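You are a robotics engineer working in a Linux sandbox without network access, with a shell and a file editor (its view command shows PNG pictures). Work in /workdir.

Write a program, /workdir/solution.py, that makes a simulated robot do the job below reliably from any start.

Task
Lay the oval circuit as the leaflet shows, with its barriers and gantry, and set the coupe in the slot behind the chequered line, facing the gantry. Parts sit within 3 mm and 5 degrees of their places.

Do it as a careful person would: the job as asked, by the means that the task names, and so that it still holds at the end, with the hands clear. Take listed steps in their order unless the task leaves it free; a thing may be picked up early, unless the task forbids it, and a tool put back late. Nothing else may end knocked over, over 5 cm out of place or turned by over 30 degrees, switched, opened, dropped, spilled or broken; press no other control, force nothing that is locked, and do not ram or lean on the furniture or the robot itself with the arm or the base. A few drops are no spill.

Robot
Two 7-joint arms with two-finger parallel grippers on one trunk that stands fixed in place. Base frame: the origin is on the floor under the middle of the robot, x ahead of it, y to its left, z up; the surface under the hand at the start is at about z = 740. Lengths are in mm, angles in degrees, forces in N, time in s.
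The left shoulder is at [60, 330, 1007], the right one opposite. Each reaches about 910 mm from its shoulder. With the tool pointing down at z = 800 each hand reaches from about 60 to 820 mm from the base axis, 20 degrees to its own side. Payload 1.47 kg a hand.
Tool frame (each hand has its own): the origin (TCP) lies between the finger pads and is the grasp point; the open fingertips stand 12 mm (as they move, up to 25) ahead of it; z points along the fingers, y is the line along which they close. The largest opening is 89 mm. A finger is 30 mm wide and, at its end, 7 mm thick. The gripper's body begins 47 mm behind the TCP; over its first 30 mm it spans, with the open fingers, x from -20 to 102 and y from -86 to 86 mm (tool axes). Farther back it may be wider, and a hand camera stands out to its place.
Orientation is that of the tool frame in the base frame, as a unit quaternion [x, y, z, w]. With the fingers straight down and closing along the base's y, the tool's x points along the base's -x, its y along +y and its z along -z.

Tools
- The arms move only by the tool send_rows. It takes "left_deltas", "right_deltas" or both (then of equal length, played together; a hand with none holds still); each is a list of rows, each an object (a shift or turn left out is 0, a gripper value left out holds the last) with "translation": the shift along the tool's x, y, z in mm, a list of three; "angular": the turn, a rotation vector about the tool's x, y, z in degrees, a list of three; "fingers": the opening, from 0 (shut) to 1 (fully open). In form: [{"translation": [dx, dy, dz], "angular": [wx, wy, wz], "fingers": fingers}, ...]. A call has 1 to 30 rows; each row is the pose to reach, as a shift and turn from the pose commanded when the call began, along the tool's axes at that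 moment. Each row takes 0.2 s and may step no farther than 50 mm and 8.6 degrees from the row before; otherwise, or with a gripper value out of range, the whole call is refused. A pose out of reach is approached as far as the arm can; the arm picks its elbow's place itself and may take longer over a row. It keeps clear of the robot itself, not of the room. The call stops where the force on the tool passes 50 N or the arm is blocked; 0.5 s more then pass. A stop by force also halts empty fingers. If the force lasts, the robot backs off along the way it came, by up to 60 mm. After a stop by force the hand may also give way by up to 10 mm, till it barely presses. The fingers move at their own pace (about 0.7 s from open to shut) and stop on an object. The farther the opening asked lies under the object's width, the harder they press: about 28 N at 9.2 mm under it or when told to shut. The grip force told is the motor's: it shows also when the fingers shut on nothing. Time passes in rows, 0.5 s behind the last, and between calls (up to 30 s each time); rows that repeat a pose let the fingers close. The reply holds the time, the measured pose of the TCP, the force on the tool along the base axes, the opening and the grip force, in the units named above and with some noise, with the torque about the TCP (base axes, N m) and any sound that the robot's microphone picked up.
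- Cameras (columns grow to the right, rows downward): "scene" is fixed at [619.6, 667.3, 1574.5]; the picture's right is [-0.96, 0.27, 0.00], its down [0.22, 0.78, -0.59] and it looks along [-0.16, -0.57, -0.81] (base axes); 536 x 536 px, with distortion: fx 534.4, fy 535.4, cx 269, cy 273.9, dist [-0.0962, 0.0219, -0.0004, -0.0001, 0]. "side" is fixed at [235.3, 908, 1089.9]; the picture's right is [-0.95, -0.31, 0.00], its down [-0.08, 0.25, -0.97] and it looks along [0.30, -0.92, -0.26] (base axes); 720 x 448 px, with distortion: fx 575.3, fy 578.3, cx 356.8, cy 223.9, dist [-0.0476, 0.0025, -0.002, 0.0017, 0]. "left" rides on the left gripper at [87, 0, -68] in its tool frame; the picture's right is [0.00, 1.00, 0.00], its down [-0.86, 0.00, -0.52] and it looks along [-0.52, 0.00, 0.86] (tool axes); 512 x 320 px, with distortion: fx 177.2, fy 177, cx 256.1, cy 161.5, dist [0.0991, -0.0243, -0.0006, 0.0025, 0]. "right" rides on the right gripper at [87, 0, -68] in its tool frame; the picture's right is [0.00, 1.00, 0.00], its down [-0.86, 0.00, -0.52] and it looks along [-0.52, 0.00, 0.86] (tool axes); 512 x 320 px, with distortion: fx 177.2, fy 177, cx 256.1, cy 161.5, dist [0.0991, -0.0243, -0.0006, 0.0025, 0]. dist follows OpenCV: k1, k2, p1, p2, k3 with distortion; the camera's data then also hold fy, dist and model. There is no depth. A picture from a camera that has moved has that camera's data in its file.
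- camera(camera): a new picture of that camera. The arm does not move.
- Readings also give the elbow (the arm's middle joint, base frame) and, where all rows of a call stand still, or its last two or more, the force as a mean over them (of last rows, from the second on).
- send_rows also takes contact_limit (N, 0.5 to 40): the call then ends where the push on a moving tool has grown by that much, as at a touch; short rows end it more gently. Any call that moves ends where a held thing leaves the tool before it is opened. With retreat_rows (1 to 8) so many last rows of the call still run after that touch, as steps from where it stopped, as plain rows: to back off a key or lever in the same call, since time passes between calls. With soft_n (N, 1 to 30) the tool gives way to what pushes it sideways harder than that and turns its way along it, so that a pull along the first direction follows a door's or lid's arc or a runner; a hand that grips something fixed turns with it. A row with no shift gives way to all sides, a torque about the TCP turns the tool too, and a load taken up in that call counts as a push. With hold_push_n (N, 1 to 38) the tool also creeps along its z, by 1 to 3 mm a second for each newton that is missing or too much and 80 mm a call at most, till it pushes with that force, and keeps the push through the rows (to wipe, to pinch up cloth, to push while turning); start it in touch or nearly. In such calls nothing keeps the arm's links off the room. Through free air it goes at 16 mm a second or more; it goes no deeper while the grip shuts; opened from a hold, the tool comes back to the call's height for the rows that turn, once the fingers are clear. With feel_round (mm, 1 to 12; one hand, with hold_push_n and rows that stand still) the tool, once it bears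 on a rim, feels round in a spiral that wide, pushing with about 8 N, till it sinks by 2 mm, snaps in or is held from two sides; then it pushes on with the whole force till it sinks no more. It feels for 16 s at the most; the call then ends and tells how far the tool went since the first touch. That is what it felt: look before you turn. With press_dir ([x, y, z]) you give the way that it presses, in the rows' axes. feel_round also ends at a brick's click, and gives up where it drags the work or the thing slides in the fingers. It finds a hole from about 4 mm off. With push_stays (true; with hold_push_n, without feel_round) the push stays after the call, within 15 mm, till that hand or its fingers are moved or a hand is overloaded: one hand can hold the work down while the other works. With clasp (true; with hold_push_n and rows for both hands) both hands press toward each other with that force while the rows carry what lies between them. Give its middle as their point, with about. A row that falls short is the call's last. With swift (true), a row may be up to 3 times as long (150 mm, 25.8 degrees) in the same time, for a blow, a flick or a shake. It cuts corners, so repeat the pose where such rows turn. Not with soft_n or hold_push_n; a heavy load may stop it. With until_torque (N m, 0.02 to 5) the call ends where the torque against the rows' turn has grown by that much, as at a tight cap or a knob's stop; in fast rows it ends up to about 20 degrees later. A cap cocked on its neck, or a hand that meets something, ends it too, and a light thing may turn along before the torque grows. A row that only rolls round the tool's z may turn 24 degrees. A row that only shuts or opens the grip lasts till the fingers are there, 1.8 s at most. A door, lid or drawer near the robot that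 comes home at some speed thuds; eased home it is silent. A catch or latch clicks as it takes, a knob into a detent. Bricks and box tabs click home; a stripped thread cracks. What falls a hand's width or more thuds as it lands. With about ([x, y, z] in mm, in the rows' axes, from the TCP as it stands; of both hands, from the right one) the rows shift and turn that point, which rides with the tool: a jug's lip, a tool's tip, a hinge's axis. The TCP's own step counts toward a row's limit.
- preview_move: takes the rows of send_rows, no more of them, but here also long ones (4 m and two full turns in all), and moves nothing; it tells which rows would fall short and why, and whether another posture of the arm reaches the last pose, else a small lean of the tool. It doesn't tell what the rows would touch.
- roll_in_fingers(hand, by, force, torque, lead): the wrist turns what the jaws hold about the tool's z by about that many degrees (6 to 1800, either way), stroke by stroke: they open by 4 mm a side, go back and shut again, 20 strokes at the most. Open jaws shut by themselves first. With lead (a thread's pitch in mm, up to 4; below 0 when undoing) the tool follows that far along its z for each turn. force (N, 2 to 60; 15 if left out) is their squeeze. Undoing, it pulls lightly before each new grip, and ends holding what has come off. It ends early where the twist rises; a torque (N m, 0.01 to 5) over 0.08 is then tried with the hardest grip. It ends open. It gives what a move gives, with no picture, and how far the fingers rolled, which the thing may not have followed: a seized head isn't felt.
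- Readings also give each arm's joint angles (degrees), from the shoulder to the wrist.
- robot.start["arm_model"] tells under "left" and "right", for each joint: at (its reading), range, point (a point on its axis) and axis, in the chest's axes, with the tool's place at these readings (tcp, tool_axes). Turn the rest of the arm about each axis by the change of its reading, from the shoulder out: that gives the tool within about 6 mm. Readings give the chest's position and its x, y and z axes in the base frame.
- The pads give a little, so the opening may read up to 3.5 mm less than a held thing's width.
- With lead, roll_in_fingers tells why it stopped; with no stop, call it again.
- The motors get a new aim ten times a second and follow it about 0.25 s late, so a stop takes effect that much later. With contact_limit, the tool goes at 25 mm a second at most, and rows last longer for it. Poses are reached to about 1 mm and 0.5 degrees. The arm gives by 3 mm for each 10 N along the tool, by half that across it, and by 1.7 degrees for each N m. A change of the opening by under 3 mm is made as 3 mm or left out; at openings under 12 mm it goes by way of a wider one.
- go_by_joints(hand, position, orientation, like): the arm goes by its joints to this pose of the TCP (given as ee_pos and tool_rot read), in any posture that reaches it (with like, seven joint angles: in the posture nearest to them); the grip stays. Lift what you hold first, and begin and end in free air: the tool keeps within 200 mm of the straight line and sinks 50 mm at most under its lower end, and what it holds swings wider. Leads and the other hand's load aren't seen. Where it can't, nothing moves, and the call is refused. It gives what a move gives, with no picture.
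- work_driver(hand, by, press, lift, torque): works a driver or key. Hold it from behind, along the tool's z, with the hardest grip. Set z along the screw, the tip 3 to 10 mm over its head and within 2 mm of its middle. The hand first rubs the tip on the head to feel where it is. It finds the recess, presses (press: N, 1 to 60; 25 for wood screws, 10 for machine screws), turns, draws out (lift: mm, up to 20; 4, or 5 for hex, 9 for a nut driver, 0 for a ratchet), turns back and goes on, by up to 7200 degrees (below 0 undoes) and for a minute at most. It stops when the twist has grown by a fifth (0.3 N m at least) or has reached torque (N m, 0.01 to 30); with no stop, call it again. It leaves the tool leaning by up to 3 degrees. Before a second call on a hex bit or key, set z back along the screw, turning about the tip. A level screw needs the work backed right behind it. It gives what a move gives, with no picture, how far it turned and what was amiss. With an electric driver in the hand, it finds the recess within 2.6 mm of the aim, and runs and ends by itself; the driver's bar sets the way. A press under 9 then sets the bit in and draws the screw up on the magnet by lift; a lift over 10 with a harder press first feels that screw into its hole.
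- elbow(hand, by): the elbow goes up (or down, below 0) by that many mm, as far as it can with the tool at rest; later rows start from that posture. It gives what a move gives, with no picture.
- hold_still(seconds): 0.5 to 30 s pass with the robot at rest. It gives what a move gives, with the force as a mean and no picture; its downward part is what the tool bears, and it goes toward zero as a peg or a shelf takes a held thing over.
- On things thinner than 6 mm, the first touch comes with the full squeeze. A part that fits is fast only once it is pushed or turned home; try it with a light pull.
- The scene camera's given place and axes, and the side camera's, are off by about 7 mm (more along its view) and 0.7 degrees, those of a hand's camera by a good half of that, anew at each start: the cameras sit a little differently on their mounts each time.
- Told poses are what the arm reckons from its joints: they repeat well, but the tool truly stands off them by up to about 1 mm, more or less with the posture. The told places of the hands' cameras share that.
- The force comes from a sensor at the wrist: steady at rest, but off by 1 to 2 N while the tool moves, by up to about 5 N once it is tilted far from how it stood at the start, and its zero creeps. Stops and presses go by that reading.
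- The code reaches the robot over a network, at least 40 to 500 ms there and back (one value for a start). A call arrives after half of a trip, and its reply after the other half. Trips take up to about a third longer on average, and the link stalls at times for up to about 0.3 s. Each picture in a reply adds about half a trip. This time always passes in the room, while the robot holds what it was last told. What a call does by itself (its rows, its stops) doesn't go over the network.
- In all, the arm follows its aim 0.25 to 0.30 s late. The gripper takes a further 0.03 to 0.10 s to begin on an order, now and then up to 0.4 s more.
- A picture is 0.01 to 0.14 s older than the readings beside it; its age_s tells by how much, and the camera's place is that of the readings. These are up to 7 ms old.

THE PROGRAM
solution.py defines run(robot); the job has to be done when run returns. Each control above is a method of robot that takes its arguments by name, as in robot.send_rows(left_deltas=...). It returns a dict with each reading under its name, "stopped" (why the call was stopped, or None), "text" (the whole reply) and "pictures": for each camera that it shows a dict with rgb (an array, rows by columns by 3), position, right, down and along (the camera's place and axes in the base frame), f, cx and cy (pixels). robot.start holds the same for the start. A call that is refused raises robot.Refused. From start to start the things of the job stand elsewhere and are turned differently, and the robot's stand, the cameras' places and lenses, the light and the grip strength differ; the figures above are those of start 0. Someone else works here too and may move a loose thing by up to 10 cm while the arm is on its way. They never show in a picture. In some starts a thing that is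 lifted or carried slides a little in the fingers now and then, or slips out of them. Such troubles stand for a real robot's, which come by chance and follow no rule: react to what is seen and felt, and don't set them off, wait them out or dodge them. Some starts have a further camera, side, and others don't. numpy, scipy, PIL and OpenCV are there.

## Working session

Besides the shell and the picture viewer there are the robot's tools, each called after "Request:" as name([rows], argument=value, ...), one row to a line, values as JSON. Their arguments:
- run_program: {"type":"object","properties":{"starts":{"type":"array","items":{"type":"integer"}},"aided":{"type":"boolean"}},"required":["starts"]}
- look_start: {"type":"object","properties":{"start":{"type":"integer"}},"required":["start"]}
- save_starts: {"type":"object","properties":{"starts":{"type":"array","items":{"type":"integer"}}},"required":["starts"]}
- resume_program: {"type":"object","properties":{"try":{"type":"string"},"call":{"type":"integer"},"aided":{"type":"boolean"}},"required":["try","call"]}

Start 0 reads:
t: 0.0
left_ee_pos: [401.8, 230.2, 1044.6]
left_tool_rot: [0.0, 1.0, 0.0, 0.0]
left_force: [0.0, 0.0, 0.0]
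left_moment: [0.0, 0.0, 0.0]
left_opening: 88.8
left_gripper_force: 0.0
left_joint angles: [36.6, -25.2, -16.6, 127.4, -7.2, 77.0, -156.8]
left_elbow: [5.0, 389.0, 1294.0]
right_ee_pos: [427.4, -178.3, 1025.4]
right_tool_rot: [0.0, 1.0, 0.001, 0.0]
right_force: [0.0, 0.0, 0.0]
right_moment: [0.0, 0.0, 0.0]
right_opening: 88.8
right_gripper_force: 0.0
right_joint angles: [81.9, -26.4, -49.8, 122.7, -20.4, 75.9, -139.5]
right_elbow: [86.2, -433.9, 1284.9]
chest position: [-0.0, 0.1, 1007.4]
chest axes: [[1.0, 0.0004, 0.0], [-0.0004, 1.0, 0.0], [0.0, 0.0, 1.0]]
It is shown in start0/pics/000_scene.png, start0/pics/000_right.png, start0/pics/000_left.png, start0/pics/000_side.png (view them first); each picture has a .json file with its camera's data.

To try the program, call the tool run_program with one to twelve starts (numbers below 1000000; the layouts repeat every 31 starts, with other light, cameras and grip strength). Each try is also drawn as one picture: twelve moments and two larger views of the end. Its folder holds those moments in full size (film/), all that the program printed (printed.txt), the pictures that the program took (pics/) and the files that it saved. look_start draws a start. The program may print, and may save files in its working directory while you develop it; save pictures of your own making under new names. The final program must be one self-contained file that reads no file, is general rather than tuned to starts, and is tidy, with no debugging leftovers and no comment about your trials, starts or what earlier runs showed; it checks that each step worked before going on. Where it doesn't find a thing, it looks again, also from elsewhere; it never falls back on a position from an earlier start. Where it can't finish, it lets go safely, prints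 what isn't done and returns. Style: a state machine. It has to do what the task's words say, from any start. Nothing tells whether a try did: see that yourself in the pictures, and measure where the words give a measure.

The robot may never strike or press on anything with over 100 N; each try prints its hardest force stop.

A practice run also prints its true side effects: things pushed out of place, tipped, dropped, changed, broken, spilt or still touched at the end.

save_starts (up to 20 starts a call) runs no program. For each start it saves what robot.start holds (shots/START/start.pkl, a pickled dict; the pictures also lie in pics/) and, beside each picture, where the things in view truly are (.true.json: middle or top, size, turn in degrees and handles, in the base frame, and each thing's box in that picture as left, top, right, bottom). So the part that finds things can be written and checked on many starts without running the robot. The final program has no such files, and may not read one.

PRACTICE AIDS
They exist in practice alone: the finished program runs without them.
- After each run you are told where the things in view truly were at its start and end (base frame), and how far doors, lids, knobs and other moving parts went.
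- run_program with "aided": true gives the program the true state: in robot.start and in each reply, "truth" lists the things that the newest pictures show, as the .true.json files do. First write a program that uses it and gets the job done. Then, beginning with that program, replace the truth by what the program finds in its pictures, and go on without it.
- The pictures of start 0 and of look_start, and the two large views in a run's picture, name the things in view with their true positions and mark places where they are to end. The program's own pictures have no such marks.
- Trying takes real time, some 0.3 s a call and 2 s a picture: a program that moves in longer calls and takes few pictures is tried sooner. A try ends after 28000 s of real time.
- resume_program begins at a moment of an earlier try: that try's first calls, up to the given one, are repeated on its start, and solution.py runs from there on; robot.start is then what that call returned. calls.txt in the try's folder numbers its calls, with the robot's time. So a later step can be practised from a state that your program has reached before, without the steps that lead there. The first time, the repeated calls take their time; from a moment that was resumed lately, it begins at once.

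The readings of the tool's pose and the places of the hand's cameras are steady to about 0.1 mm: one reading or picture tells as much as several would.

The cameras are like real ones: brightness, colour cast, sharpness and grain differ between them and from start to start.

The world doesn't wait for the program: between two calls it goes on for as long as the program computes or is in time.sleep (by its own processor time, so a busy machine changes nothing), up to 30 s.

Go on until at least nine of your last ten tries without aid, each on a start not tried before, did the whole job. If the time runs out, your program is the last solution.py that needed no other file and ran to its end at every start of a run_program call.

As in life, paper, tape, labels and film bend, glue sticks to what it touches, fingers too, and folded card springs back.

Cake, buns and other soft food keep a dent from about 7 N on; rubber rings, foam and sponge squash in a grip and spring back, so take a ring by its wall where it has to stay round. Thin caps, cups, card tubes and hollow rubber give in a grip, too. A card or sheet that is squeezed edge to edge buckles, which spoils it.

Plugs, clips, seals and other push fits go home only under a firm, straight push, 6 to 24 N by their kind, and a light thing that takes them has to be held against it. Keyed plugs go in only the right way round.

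```bash
cd /workdir; ls -laR . | head -100; nproc; free -g; python3 -c "import sys, cv2, scipy, numpy; print(sys.version, cv2.__version__, scipy.__version__, numpy.__version__)"
```

```text
.:
total 16
drwxr-xr-x  4 agent agent 4096 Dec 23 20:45 .
drwxr-xr-x 22 root  root  4096 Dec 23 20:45 ..
drwxr-xr-x  2 agent agent 4096 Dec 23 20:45 pics
drwxr-xr-x  3 agent agent 4096 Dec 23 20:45 start0

./pics:
total 8
drwxr-xr-x 2 agent agent 4096 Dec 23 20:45 .
drwxr-xr-x 4 agent agent 4096 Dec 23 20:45 ..

./start0:
total 12
drwxr-xr-x 3 agent agent 4096 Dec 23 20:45 .
drwxr-xr-x 4 agent agent 4096 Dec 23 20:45 ..
drwxr-xr-x 2 agent agent 4096 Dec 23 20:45 pics

./start0/pics:
total 1468
drwxr-xr-x 2 agent agent   4096 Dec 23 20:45 .
drwxr-xr-x 3 agent agent   4096 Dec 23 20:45 ..
-rw-r--r-- 1 agent agent    272 Jan  1  1970 000_left.json
-rw-r--r-- 1 agent agent 228057 Jan  1  1970 000_left.png
-rw-r--r-- 1 agent agent    273 Jan  1  1970 000_right.json
-rw-r--r-- 1 agent agent 261332 Jan  1  1970 000_right.png
-rw-r--r-- 1 agent agent    270 Jan  1  1970 000_scene.json
-rw-r--r-- 1 agent agent 491112 Jan  1  1970 000_scene.png
-rw-r--r-- 1 agent agent    271 Jan  1  1970 000_side.json
-rw-r--r-- 1 agent agent 491752 Jan  1  1970 000_side.png
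2
               total        used        free      shared  buff/cache   available
Mem:               3           0           3           0           0           3
Swap:              0           0           0
3.13.15 (main, Aug  5 2026, 12:25:43) [GCC 15.3.0] 4.12.0 1.16.1 2.3.5
```

View /workdir/start0/pics/000_scene.png

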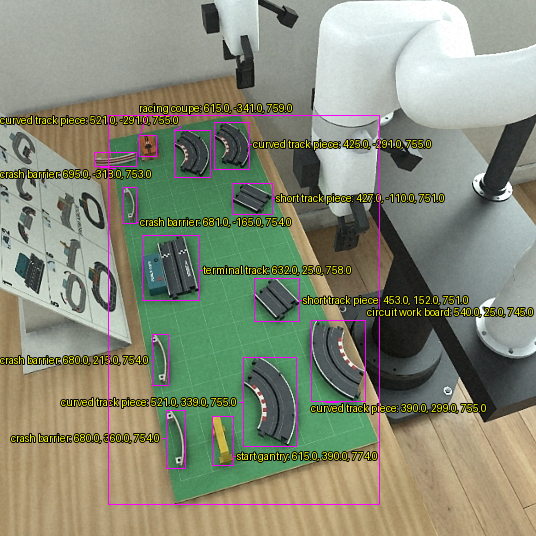

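View /workdir/start0/pics/000_right.png

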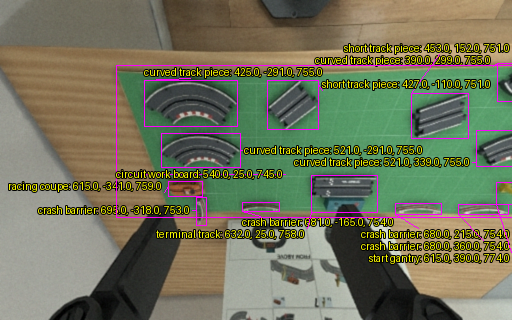

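View /workdir/start0/pics/000_left.png

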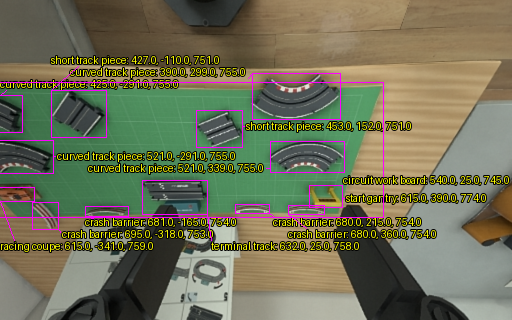

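View /workdir/start0/pics/000_side.png

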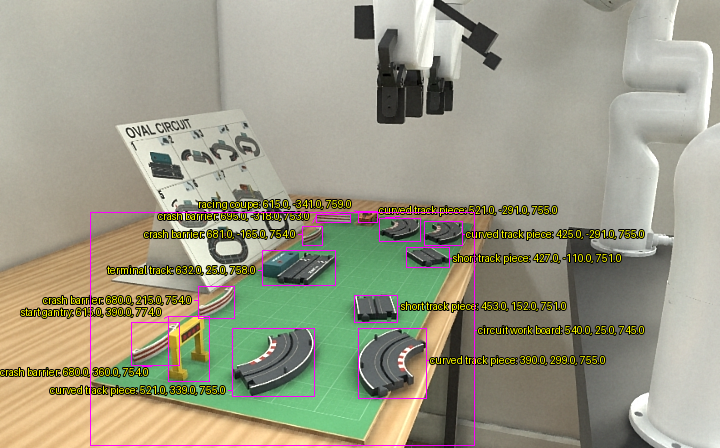

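Request:
save_starts(starts=[0,1,2,3,4,5,6,7,8,9,10,11,12,13,14,15,16,17,18,19])

```text
shots/0: start.pkl, pics/000_scene.true.json, pics/000_right.true.json, pics/000_left.true.json, pics/000_side.true.json
shots/1: start.pkl, pics/000_scene.true.json, pics/000_right.true.json, pics/000_left.true.json, pics/000_side.true.json
shots/2: start.pkl, pics/000_scene.true.json, pics/000_right.true.json, pics/000_left.true.json, pics/000_side.true.json
shots/3: start.pkl, pics/000_scene.true.json, pics/000_right.true.json, pics/000_left.true.json, pics/000_side.true.json
shots/4: start.pkl, pics/000_scene.true.json, pics/000_right.true.json, pics/000_left.true.json, pics/000_side.true.json
shots/5: start.pkl, pics/000_scene.true.json, pics/000_right.true.json, pics/000_left.true.json, pics/000_side.true.json
shots/6: start.pkl, pics/000_scene.true.json, pics/000_right.true.json, pics/000_left.true.json, pics/000_side.true.json
shots/7: start.pkl, pics/000_scene.true.json, pics/000_right.true.json, pics/000_left.true.json, pics/000_side.true.json
shots/8: start.pkl, pics/000_scene.true.json, pics/000_right.true.json, pics/000_left.true.json, pics/000_side.true.json
shots/9: start.pkl, pics/000_scene.true.json, pics/000_right.true.json, pics/000_left.true.json, pics/000_side.true.json
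shots/10: start.pkl, pics/000_scene.true.json, pics/000_right.true.json, pics/000_left.true.json, pics/000_side.true.json
shots/11: start.pkl, pics/000_scene.true.json, pics/000_right.true.json, pics/000_left.true.json, pics/000_side.true.json
shots/12: start.pkl, pics/000_scene.true.json, pics/000_right.true.json, pics/000_left.true.json, pics/000_side.true.json
shots/13: start.pkl, pics/000_scene.true.json, pics/000_right.true.json, pics/000_left.true.json, pics/000_side.true.json
shots/14: start.pkl, pics/000_scene.true.json, pics/000_right.true.json, pics/000_left.true.json, pics/000_side.true.json
shots/15: start.pkl, pics/000_scene.true.json, pics/000_right.true.json, pics/000_left.true.json, pics/000_side.true.json
shots/16: start.pkl, pics/000_scene.true.json, pics/000_right.true.json, pics/000_left.true.json, pics/000_side.true.json
shots/17: start.pkl, pics/000_scene.true.json, pics/000_right.true.json, pics/000_left.true.json, pics/000_side.true.json
shots/18: start.pkl, pics/000_scene.true.json, pics/000_right.true.json, pics/000_left.true.json, pics/000_side.true.json
shots/19: start.pkl, pics/000_scene.true.json, pics/000_right.true.json, pics/000_left.true.json, pics/000_side.true.json
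```

```bash
cd /workdir; cat start0/pics/*.json; ls -R shots | head -40
```

```text
{"position": [315.0, 230.2, 1113.4], "right": [-0.0021, 1.0, 0.0014], "down": [0.8559, 0.0012, 0.5171], "along": [0.5171, 0.0023, -0.8559], "f": 177.2, "cx": 256.1, "cy": 161.5, "fy": 177.0, "dist": [0.0991, -0.0243, -0.0006, 0.0025, 0], "model": "radial", "age_s": 0.047}{"position": [340.7, -178.6, 1093.5], "right": [-0.0007, 1.0, 0.0033], "down": [0.8563, -0.001, 0.5164], "along": [0.5164, 0.0032, -0.8563], "f": 177.2, "cx": 256.1, "cy": 161.5, "fy": 177.0, "dist": [0.0991, -0.0243, -0.0006, 0.0025, 0], "model": "radial", "age_s": 0.023}{"position": [619.6, 667.3, 1574.5], "right": [-0.962, 0.273, 0.0], "down": [0.22, 0.7753, -0.592], "along": [-0.1616, -0.5695, -0.806], "f": 534.4, "cx": 269.0, "cy": 273.9, "fy": 535.4, "dist": [-0.0962, 0.0219, -0.0004, -0.0001, 0], "model": "radial", "age_s": 0.027}{"position": [235.3, 908.0, 1089.9], "right": [-0.952, -0.3059, 0.0], "down": [-0.08, 0.249, -0.9652], "along": [0.2953, -0.9189, -0.2616], "f": 575.3, "cx": 356.8, "cy": 223.9, "fy": 578.3, "dist": [-0.0476, 0.0025, -0.002, 0.0017, 0], "model": "radial", "age_s": 0.025}shots:
0
1
10
11
12
13
14
15
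16
17
18
19
2
3
4
5
6
7
8
9

shots/0:
pics
start.pkl

shots/0/pics:
000_left.json
000_left.png
000_left.true.json
000_right.json
000_right.png
000_right.true.json
000_scene.json
000_scene.png
000_scene.true.json
000_side.json
000_side.png
000_side.true.json
```

```bash
cd /workdir; python3 -c "
import json,pickle
d=json.load(open('shots/0/pics/000_scene.true.json'))
print(type(d))
for t in (d if isinstance(d,list) else d.items()): print(t)
s=pickle.load(open('shots/0/start.pkl','rb'))
for k,v in s.items():
    if k=='pictures':
        for c,p in v.items(): print(c,{a:(b if a!='rgb' else b.shape) for a,b in p.items()})
    else: print(k,':',v)
"
```

```text
<class 'dict'>
('time_s', 0.0)
('things', [{'name': 'curved track piece', 'centre': [425.0, -291.0, 755.0], 'size': [161.0, 73.0, 18.0], 'yaw': -90.0, 'tilt': 0, 'foot_top_z': [746.0, 764.0], 'box': [214, 122, 249, 169]}, {'name': 'crash barrier', 'centre': [681.0, -165.0, 754.0], 'size': [94.0, 17.0, 16.0], 'yaw': -90.0, 'tilt': 0, 'foot_top_z': [746.0, 762.0], 'box': [123, 187, 136, 223]}, {'name': 'curved track piece', 'centre': [390.0, 299.0, 755.0], 'size': [161.0, 73.0, 18.0], 'yaw': 94.0, 'tilt': 0, 'foot_top_z': [746.0, 764.0], 'box': [311, 320, 365, 401]}, {'name': 'crash barrier', 'centre': [680.0, 215.0, 754.0], 'size': [94.0, 17.0, 16.0], 'yaw': -90.0, 'tilt': 0, 'foot_top_z': [746.0, 762.0], 'box': [152, 334, 168, 385]}, {'name': 'curved track piece', 'centre': [521.0, -291.0, 755.0], 'size': [161.0, 73.0, 18.0], 'yaw': -90.0, 'tilt': 0, 'foot_top_z': [746.0, 764.0], 'box': [174, 130, 210, 177]}, {'name': 'crash barrier', 'centre': [695.0, -318.0, 753.0], 'size': [94.0, 17.0, 16.0], 'yaw': 170.0, 'tilt': 14, 'foot_top_z': [740.0, 767.0], 'box': [94, 152, 136, 166]}, {'name': 'curved track piece', 'centre':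 [521.0, 339.0, 755.0], 'size': [161.0, 73.0, 18.0], 'yaw': -90.0, 'tilt': 0, 'foot_top_z': [746.0, 764.0], 'box': [243, 357, 296, 446]}, {'name': 'crash barrier', 'centre': [680.0, 360.0, 754.0], 'size': [94.0, 17.0, 16.0], 'yaw': -90.0, 'tilt': 0, 'foot_top_z': [746.0, 762.0], 'box': [166, 410, 185, 468]}, {'name': 'short track piece', 'centre': [453.0, 152.0, 751.0], 'size': [79.0, 56.0, 10.0], 'yaw': 112.0, 'tilt': 0, 'foot_top_z': [746.0, 756.0], 'box': [254, 278, 299, 321]}, {'name': 'short track piece', 'centre': [427.0, -110.0, 751.0], 'size': [79.0, 56.0, 10.0], 'yaw': -50.0, 'tilt': 0, 'foot_top_z': [746.0, 756.0], 'box': [232, 183, 272, 214]}, {'name': 'start gantry', 'centre': [615.0, 390.0, 774.0], 'size': [20.0, 57.0, 56.0], 'yaw': 0.0, 'tilt': 0, 'foot_top_z': [746.0, 802.0], 'box': [212, 416, 233, 465]}, {'name': 'racing coupe', 'centre': [615.0, -341.0, 759.0], 'size': [71.0, 33.0, 22.0], 'yaw': -90.0, 'tilt': 0, 'foot_top_z': [748.0, 770.0], 'box': [139, 135, 156, 156]}, {'name': 'circuit work board', 'centre': [540.0, 25.0, 745.0], 'size': [860.0, 330.0, 11.0], 'yaw': -90.0, 'tilt': 0, 'foot_top_z': [740.0, 751.0], 'box': [108, 115, 379, 504]}, {'name': 'terminal track', 'centre': [632.0, 25.0, 758.0], 'size': [144.0, 90.0, 24.0], 'yaw': -90.0, 'tilt': 0, 'foot_top_z': [746.0, 770.0], 'box': [142, 235, 199, 300]}])
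stopped : None
text : t: 0.0
left_ee_pos: [401.8, 230.2, 1044.6]
left_tool_rot: [0.0, 1.0, 0.0, 0.0]
left_force: [0.0, 0.0, 0.0]
left_moment: [0.0, 0.0, 0.0]
left_opening: 88.8
left_gripper_force: 0.0
left_joint angles: [36.6, -25.2, -16.6, 127.4, -7.2, 77.0, -156.8]
left_elbow: [5.0, 389.0, 1294.0]
right_ee_pos: [427.4, -178.3, 1025.4]
right_tool_rot: [0.0, 1.0, 0.001, 0.0]
right_force: [0.0, 0.0, 0.0]
right_moment: [0.0, 0.0, 0.0]
right_opening: 88.8
right_gripper_force: 0.0
right_joint angles: [81.9, -26.4, -49.8, 122.7, -20.4, 75.9, -139.5]
right_elbow: [86.2, -433.9, 1284.9]
chest position: [-0.0, 0.1, 1007.4]
chest axes: [[1.0, 0.0004, 0.0], [-0.0004, 1.0, 0.0], [0.0, 0.0, 1.0]]
t : 0.0
left_ee_pos : [401.8, 230.2, 1044.6]
left_tool_rot : [0.0, 1.0, 0.0, 0.0]
left_force : [0.0, 0.0, 0.0]
left_moment : [0.0, 0.0, 0.0]
left_opening : 88.8
left_gripper_force : 0.0
left_joint angles : [36.6, -25.2, -16.6, 127.4, -7.2, 77.0, -156.8]
left_elbow : [5.0, 389.0, 1294.0]
right_ee_pos : [427.4, -178.3, 1025.4]
right_tool_rot : [0.0, 1.0, 0.001, 0.0]
right_force : [0.0, 0.0, 0.0]
right_moment : [0.0, 0.0, 0.0]
right_opening : 88.8
right_gripper_force : 0.0
right_joint angles : [81.9, -26.4, -49.8, 122.7, -20.4, 75.9, -139.5]
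right_elbow : [86.2, -433.9, 1284.9]
chest position : [-0.0, 0.1, 1007.4]
chest axes : [[1.0, 0.0004, 0.0], [-0.0004, 1.0, 0.0], [0.0, 0.0, 1.0]]
scene {'position': array([ 619.6,  667.3, 1574.5]), 'right': array([-0.962,  0.273,  0.   ]), 'down': array([ 0.22  ,  0.7753, -0.592 ]), 'along': array([-0.1616, -0.5695, -0.806 ]), 'f': 534.4, 'cx': 269.0, 'cy': 273.9, 'fy': 535.4, 'dist': array([-0.0962,  0.0219, -0.0004, -0.0001,  0.    ]), 'model': 'radial', 'age_s': 0.027, 'rgb': (536, 536, 3)}
right {'position': array([ 340.7, -178.6, 1093.5]), 'right': array([-7.0e-04,  1.0e+00,  3.3e-03]), 'down': array([ 0.8563, -0.001 ,  0.5164]), 'along': array([ 0.5164,  0.0032, -0.8563]), 'f': 177.2, 'cx': 256.1, 'cy': 161.5, 'fy': 177.0, 'dist': array([ 0.0991, -0.0243, -0.0006,  0.0025,  0.    ]), 'model': 'radial', 'age_s': 0.023, 'rgb': (320, 512, 3)}
left {'position': array([ 315. ,  230.2, 1113.4]), 'right': array([-0.0021,  1.    ,  0.0014]), 'down': array([0.8559, 0.0012, 0.5171]), 'along': array([ 0.5171,  0.0023, -0.8559]), 'f': 177.2, 'cx': 256.1, 'cy': 161.5, 'fy': 177.0, 'dist': array([ 0.0991, -0.0243, -0.0006,  0.0025,  0.    ]), 'model': 'radial', 'age_s': 0.047, 'rgb': (320, 512, 3)}
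side {'position': array([ 235.3,  908. , 1089.9]), 'right': array([-0.952 , -0.3059,  0.    ]), 'down': array([-0.08  ,  0.249 , -0.9652]), 'along': array([ 0.2953, -0.9189, -0.2616]), 'f': 575.3, 'cx': 356.8, 'cy': 223.9, 'fy': 578.3, 'dist': array([-0.0476,  0.0025, -0.002 ,  0.0017,  0.    ]), 'model': 'radial', 'age_s': 0.025, 'rgb': (448, 720, 3)}
arm_model : {'left': {'at': [36.64, -25.2, -16.56, 127.38, -7.16, 76.98, -156.79], 'range': [[-175.0, 175.0], [-116.0, 118.0], [-175.0, 175.0], [-3.0, 181.0], [-175.0, 175.0], [-95.0, 178.0], [-175.0, 175.0]], 'point': [[60.0, 330.0, 0.0], [60.0, 330.0, 0.0], [-40.1, 404.4, 265.1], [5.4, 389.3, 286.5], [331.8, 259.9, 284.4], [331.8, 259.9, 284.4], [401.7, 230.0, 187.4]], 'axis': [[0.0, 0.0, -1.0], [0.5967, 0.8024, 0.0], [0.3417, -0.2541, -0.9048], [0.365, 0.9231, -0.1214], [-0.8956, 0.3837, 0.225], [0.3938, 0.9192, 0.0001], [-0.0004, 0.0001, 1.0]], 'slides': [False, False, False, False, False, False, False], 'tcp': [401.8, 230.0, 37.7], 'tool_axes': [[-1.0, -0.0004, -0.0004], [-0.0004, 1.0, -0.0001], [0.0004, -0.0001, -1.0]]}, 'right': {'at': [81.9, -26.39, -49.76, 122.67, -20.4, 75.95, -139.52], 'range': [[-175.0, 175.0], [-116.0, 118.0], [-175.0, 175.0], [-3.0, 181.0], [-175.0, 175.0], [-95.0, 178.0], [-175.0, 175.0]], 'point': [[60.0, -330.0, 0.0], [60.0, -330.0, 0.0], [41.6, -458.9, 262.5], [85.6, -434.5, 277.5], [369.5, -228.3, 265.2], [369.5, -228.3, 265.2], [427.4, -178.8, 168.2]], 'axis': [[0.0, 0.0, 1.0], [-0.99, 0.1409, 0.0], [-0.0626, -0.4401, 0.8958], [-0.5431, 0.768, 0.3393], [0.7387, 0.6292, -0.2418], [-0.6482, 0.7615, 0.0012], [0.0, 0.0016, -1.0]], 'slides': [False, False, False, False, False, False, False], 'tcp': [427.4, -178.6, 18.4], 'tool_axes': [[-1.0, 0.0012, 0.0], [0.0012, 1.0, 0.0016], [0.0, 0.0016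, -1.0]]}}
```

```bash
cd /workdir; mkdir -p v; python3 -c "
from PIL import Image
im=Image.open('shots/0/pics/000_side.png'); im.crop((80,90,500,448)).resize((1260,1074),Image.LANCZOS).save('v/a.png')
im=Image.open('shots/0/pics/000_scene.png'); im.crop((0,90,400,520)).resize((1200,1290),Image.LANCZOS).save('v/b.png')
"
```

```text
(no output)
```

View /workdir/v/a.png

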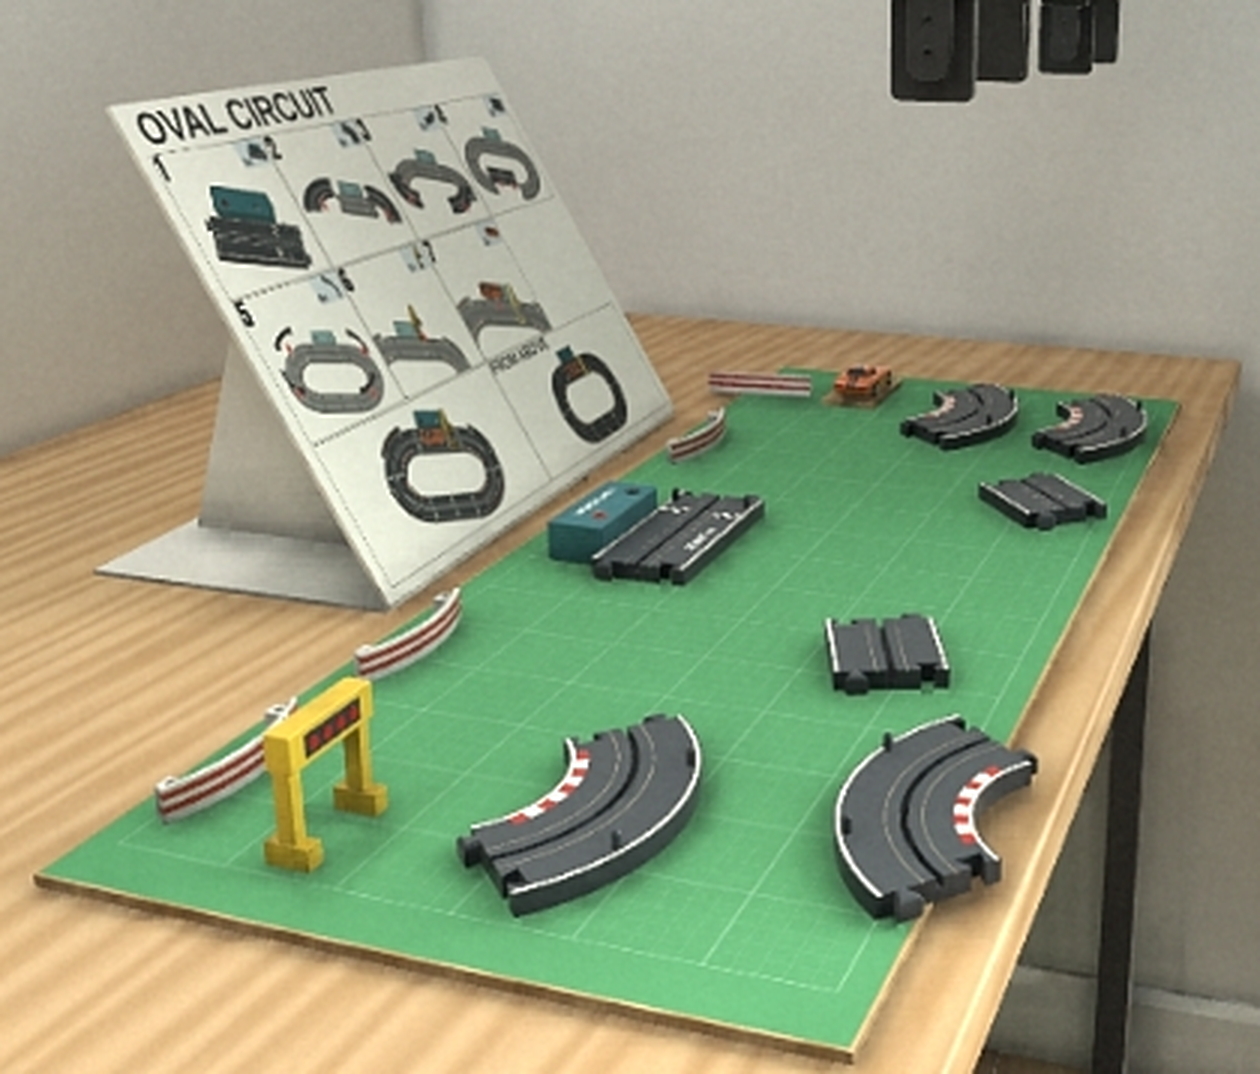

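View /workdir/v/b.png

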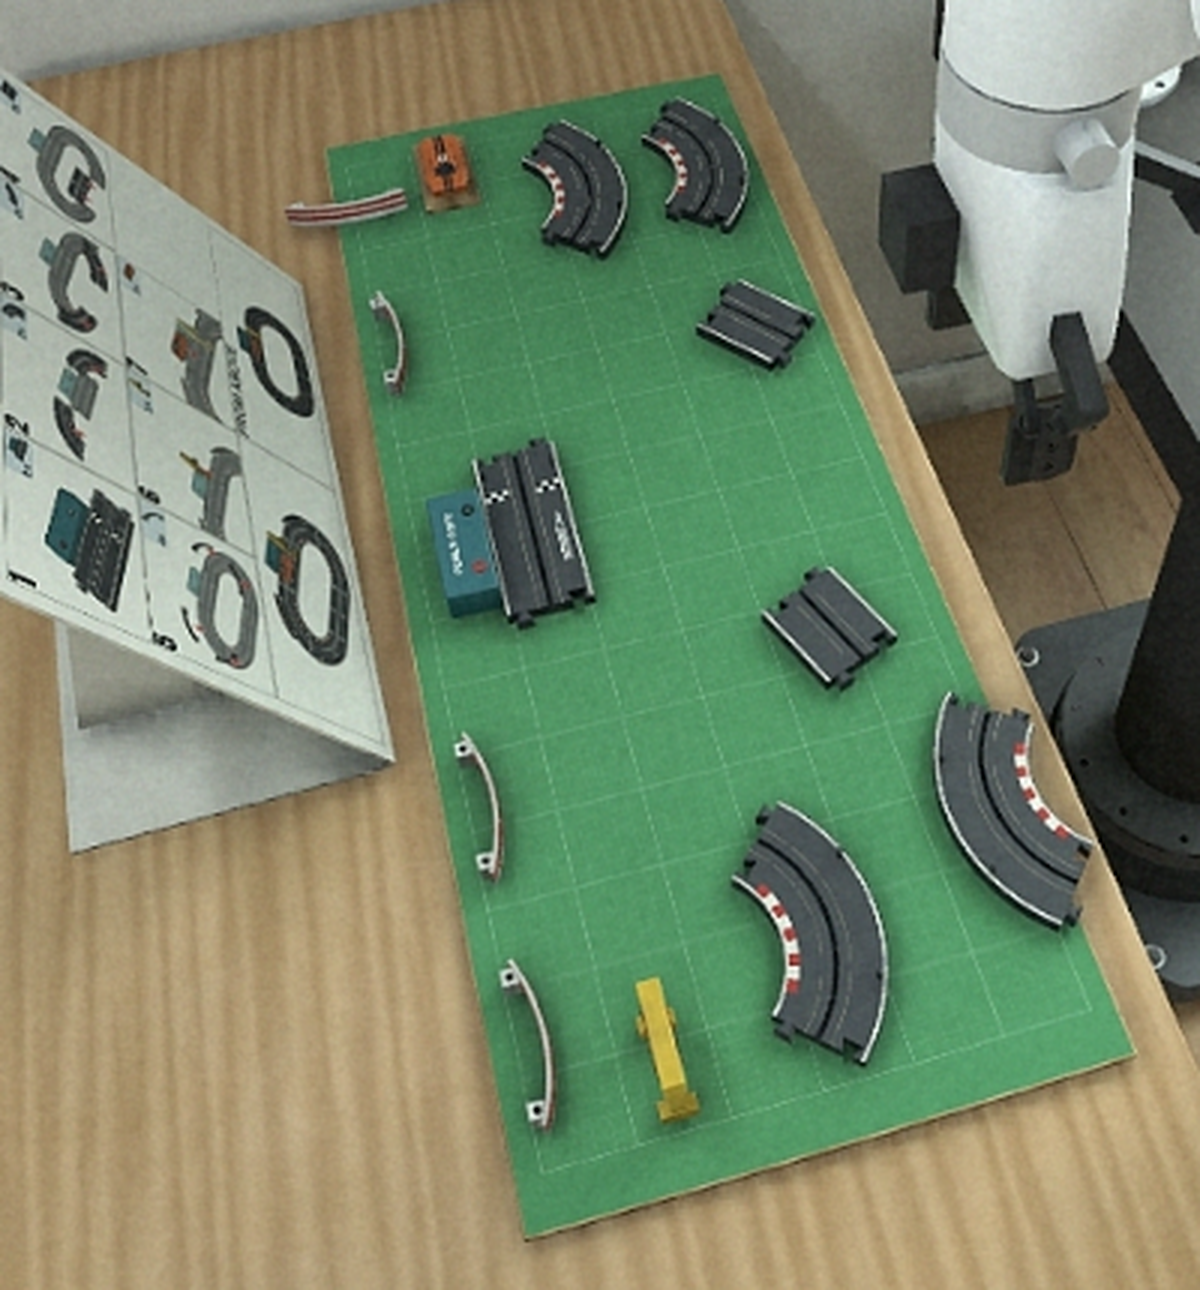

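Request:
save_starts(starts=[20,21,22,23,24,25,26,27,28,29,30,31,32,33,34,35,62,63,93,124])

```text
shots/20: start.pkl, pics/000_scene.true.json, pics/000_right.true.json, pics/000_left.true.json, pics/000_side.true.json
shots/21: start.pkl, pics/000_scene.true.json, pics/000_right.true.json, pics/000_left.true.json, pics/000_side.true.json
shots/22: start.pkl, pics/000_scene.true.json, pics/000_right.true.json, pics/000_left.true.json, pics/000_side.true.json
shots/23: start.pkl, pics/000_scene.true.json, pics/000_right.true.json, pics/000_left.true.json, pics/000_side.true.json
shots/24: start.pkl, pics/000_scene.true.json, pics/000_right.true.json, pics/000_left.true.json, pics/000_side.true.json
shots/25: start.pkl, pics/000_scene.true.json, pics/000_right.true.json, pics/000_left.true.json, pics/000_side.true.json
shots/26: start.pkl, pics/000_scene.true.json, pics/000_right.true.json, pics/000_left.true.json, pics/000_side.true.json
shots/27: start.pkl, pics/000_scene.true.json, pics/000_right.true.json, pics/000_left.true.json, pics/000_side.true.json
shots/28: start.pkl, pics/000_scene.true.json, pics/000_right.true.json, pics/000_left.true.json, pics/000_side.true.json
shots/29: start.pkl, pics/000_scene.true.json, pics/000_right.true.json, pics/000_left.true.json, pics/000_side.true.json
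shots/30: start.pkl, pics/000_scene.true.json, pics/000_right.true.json, pics/000_left.true.json, pics/000_side.true.json
shots/31: start.pkl, pics/000_scene.true.json, pics/000_right.true.json, pics/000_left.true.json, pics/000_side.true.json
shots/32: start.pkl, pics/000_scene.true.json, pics/000_right.true.json, pics/000_left.true.json, pics/000_side.true.json
shots/33: start.pkl, pics/000_scene.true.json, pics/000_right.true.json, pics/000_left.true.json, pics/000_side.true.json
shots/34: start.pkl, pics/000_scene.true.json, pics/000_right.true.json, pics/000_left.true.json, pics/000_side.true.json
shots/35: start.pkl, pics/000_scene.true.json, pics/000_right.true.json, pics/000_left.true.json, pics/000_side.true.json
shots/62: start.pkl, pics/000_scene.true.json, pics/000_right.true.json, pics/000_left.true.json, pics/000_side.true.json
shots/63: start.pkl, pics/000_scene.true.json, pics/000_right.true.json, pics/000_left.true.json, pics/000_side.true.json
shots/93: start.pkl, pics/000_scene.true.json, pics/000_right.true.json, pics/000_left.true.json, pics/000_side.true.json
shots/124: start.pkl, pics/000_scene.true.json, pics/000_right.true.json, pics/000_left.true.json, pics/000_side.true.json
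```

```bash
cd /workdir; python3 -c "
from PIL import Image, ImageDraw
W=Image.new('RGB',(536*4,536*3))
for k in range(12):
    im=Image.open(f'shots/{k}/pics/000_scene.png'); print(k,im.size); ImageDraw.Draw(im).text((5,5),str(k),fill='red'); W.paste(im,((k%4)*536,(k//4)*536))
W.save('v/a.png')
"
```

```text
0 (536, 536)
1 (536, 536)
2 (536, 536)
3 (536, 536)
4 (536, 536)
5 (536, 536)
6 (536, 536)
7 (536, 536)
8 (536, 536)
9 (536, 536)
10 (536, 536)
11 (536, 536)
```

View /workdir/v/a.png

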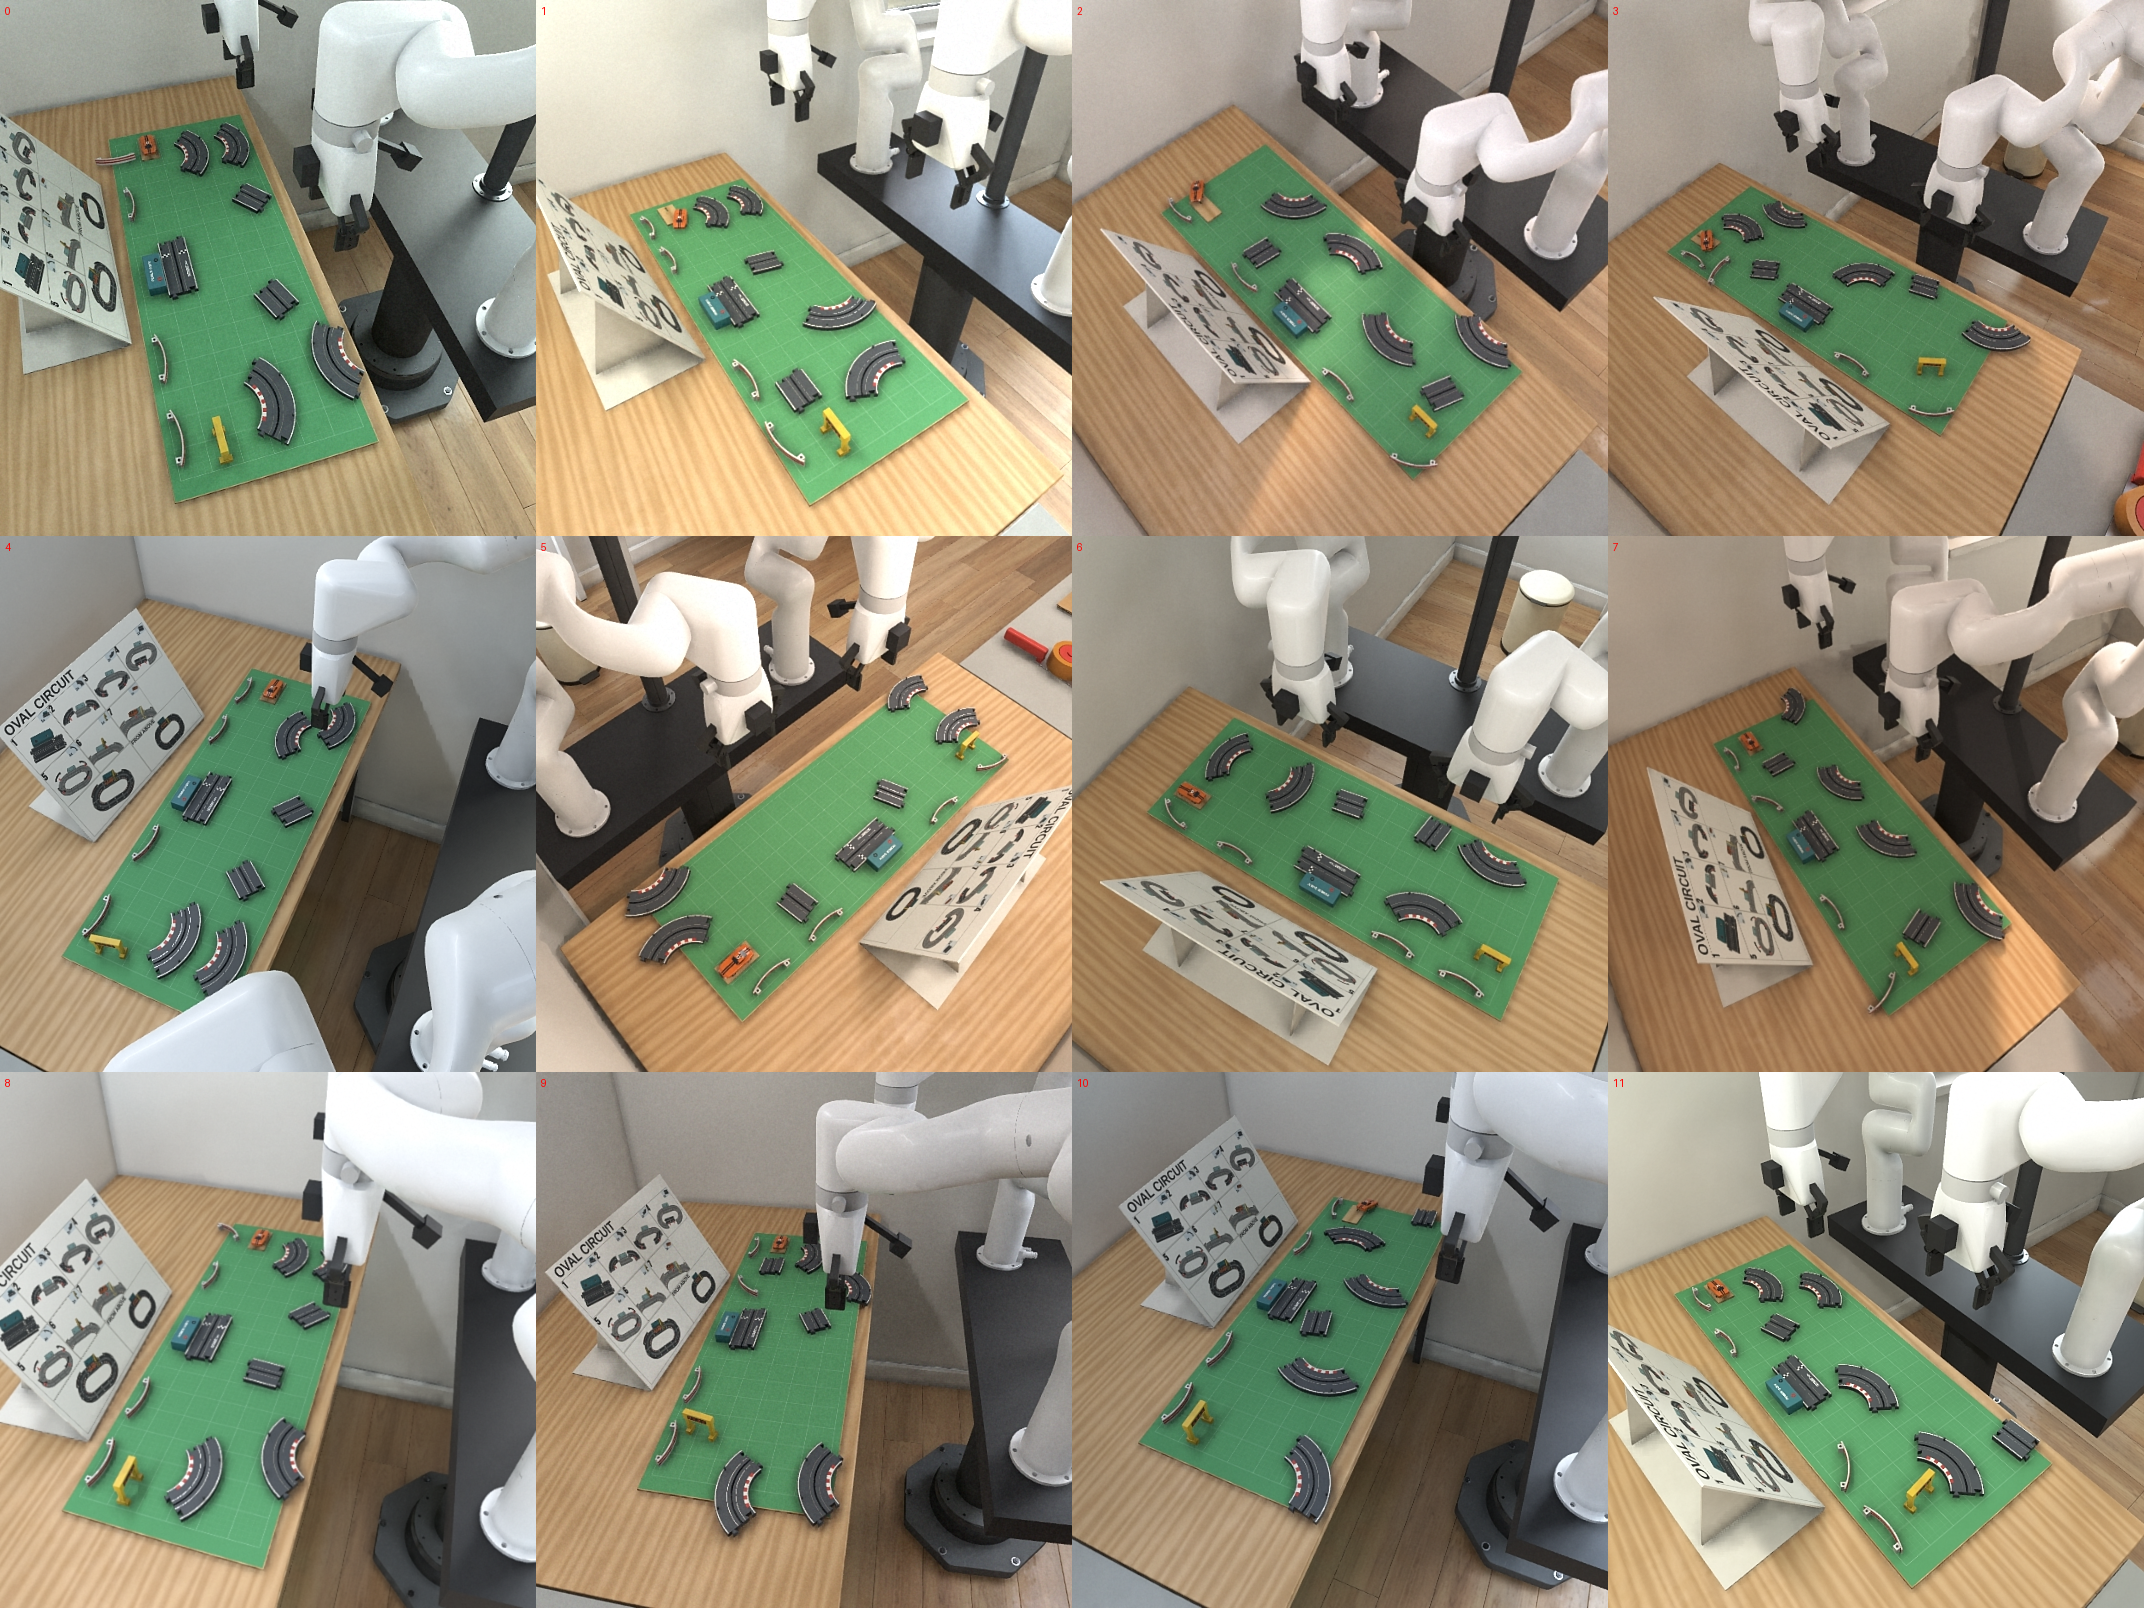

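```bash
cd /workdir; cat > tab.py <<'E'
import json,glob,pickle,sys
import numpy as np
def things(k):
    out={}
    for f in glob.glob(f'shots/{k}/pics/*.true.json'):
        for t in json.load(open(f))['things']:
            out[(t['name'],tuple(t['centre']))]=t
    return list(out.values())
if __name__=='__main__':
  for k in list(range(33))+[62,93,124]:
    T=things(k)
    s=pickle.load(open(f'shots/{k}/start.pkl','rb'))
    b=[t for t in T if t['name'].startswith('circuit')][0]
    tt=[t for t in T if t['name'].startswith('term')][0]
    print(k,len(T),'board',b['centre'],b['yaw'],'term',tt['centre'],tt['yaw'],list(s['pictures']), s['left_ee_pos'], s['right_ee_pos'],[ (t['name'][:7],t['tilt']) for t in T if t['tilt']])
E
python3 tab.py
```

```text
0 14 board [540.0, 25.0, 745.0] -90.0 term [632.0, 25.0, 758.0] -90.0 ['scene', 'right', 'left', 'side'] [401.8, 230.2, 1044.6] [427.4, -178.3, 1025.4] [('crash b', 14)]
1 14 board [590.0, -25.0, 745.0] -90.0 term [682.0, -25.0, 758.0] -90.0 ['scene', 'right', 'left', 'side'] [408.6, 217.3, 1070.7] [420.4, -193.8, 1046.8] [('racing ', 8)]
2 14 board [540.0, 75.0, 745.0] -90.0 term [632.0, 75.0, 758.0] -90.0 ['scene', 'right', 'left', 'side'] [440.4, 241.7, 1041.9] [377.0, -104.7, 1067.4] [('racing ', 14)]
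3 14 board [540.0, -75.0, 745.0] -90.0 term [632.0, -75.0, 758.0] -90.0 ['scene', 'right', 'left', 'side'] [428.2, 175.7, 1002.0] [427.1, -178.0, 1035.6] [('racing ', 3)]
4 14 board [590.0, 25.0, 745.0] -90.0 term [682.0, 25.0, 758.0] -90.0 ['scene', 'right', 'left', 'side'] [329.2, 626.5, 1095.0] [450.5, -104.8, 990.1] []
5 15 board [490.0, 75.0, 745.0] -90.0 term [582.0, 75.0, 758.0] -90.0 ['scene', 'right', 'left', 'side'] [413.9, 206.7, 1068.3] [385.2, -71.1, 1066.9] []
6 15 board [490.0, -25.0, 745.0] -90.0 term [582.0, -25.0, 758.0] -90.0 ['scene', 'right', 'left', 'side'] [427.6, 178.3, 1007.7] [441.8, -139.4, 1014.8] []
7 14 board [540.0, 75.0, 745.0] -90.0 term [632.0, 75.0, 758.0] -90.0 ['scene', 'right', 'left', 'side'] [431.5, 167.1, 1055.1] [416.7, -200.8, 1074.2] []
8 14 board [590.0, 75.0, 745.0] -90.0 term [682.0, 75.0, 758.0] -90.0 ['scene', 'right', 'left', 'side'] [391.6, 246.3, 1089.4] [451.4, -101.5, 1036.0] [('crash b', 15)]
9 14 board [590.0, 75.0, 745.0] -90.0 term [682.0, 75.0, 758.0] -90.0 ['scene', 'right', 'left', 'side'] [452.2, 233.5, 1003.5] [388.4, -53.5, 1068.3] []Traceback (most recent call last):
  File "/workdir/tab.py", line 14, in <module>
    tt=[t for t in T if t['name'].startswith('term')][0]
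       ~~~~~~~~~~~~~~~~~~~~~~~~~~~~~~~~~~~~~~~~~~~~~~^^^
IndexError: list index out of range
```

Request:
look_start(start=2)

```text
t: 0.0
left_ee_pos: [440.4, 241.7, 1041.9]
left_tool_rot: [0.002, 1.0, -0.002, 0.002]
left_force: [0.0, 0.0, 0.0]
left_moment: [0.0, 0.0, 0.0]
left_opening: 88.8
left_gripper_force: 0.0
left_joint angles: [71.0, -27.8, -47.1, 121.6, -20.3, 78.7, -148.8]
left_elbow: [61.8, 442.0, 1282.9]
right_ee_pos: [377.0, -104.7, 1067.4]
right_tool_rot: [0.0, 1.0, 0.0, 0.0]
right_force: [0.0, 0.0, 0.0]
right_moment: [0.0, 0.0, 0.0]
right_opening: 88.8
right_gripper_force: 0.1
right_joint angles: [48.4, -17.8, -11.0, 118.2, -3.4, 79.3, -141.5]
right_elbow: [40.0, -367.1, 1302.1]
chest position: [-0.1, -0.0, 1007.0]
chest axes: [[1.0, 0.0, 0.0], [0.0, 1.0, 0.0], [0.0, 0.0, 1.0]]
pictures: runs/003_start2/pics/000_scene.png, runs/003_start2/pics/000_right.png, runs/003_start2/pics/000_left.png, runs/003_start2/pics/000_side.png
```

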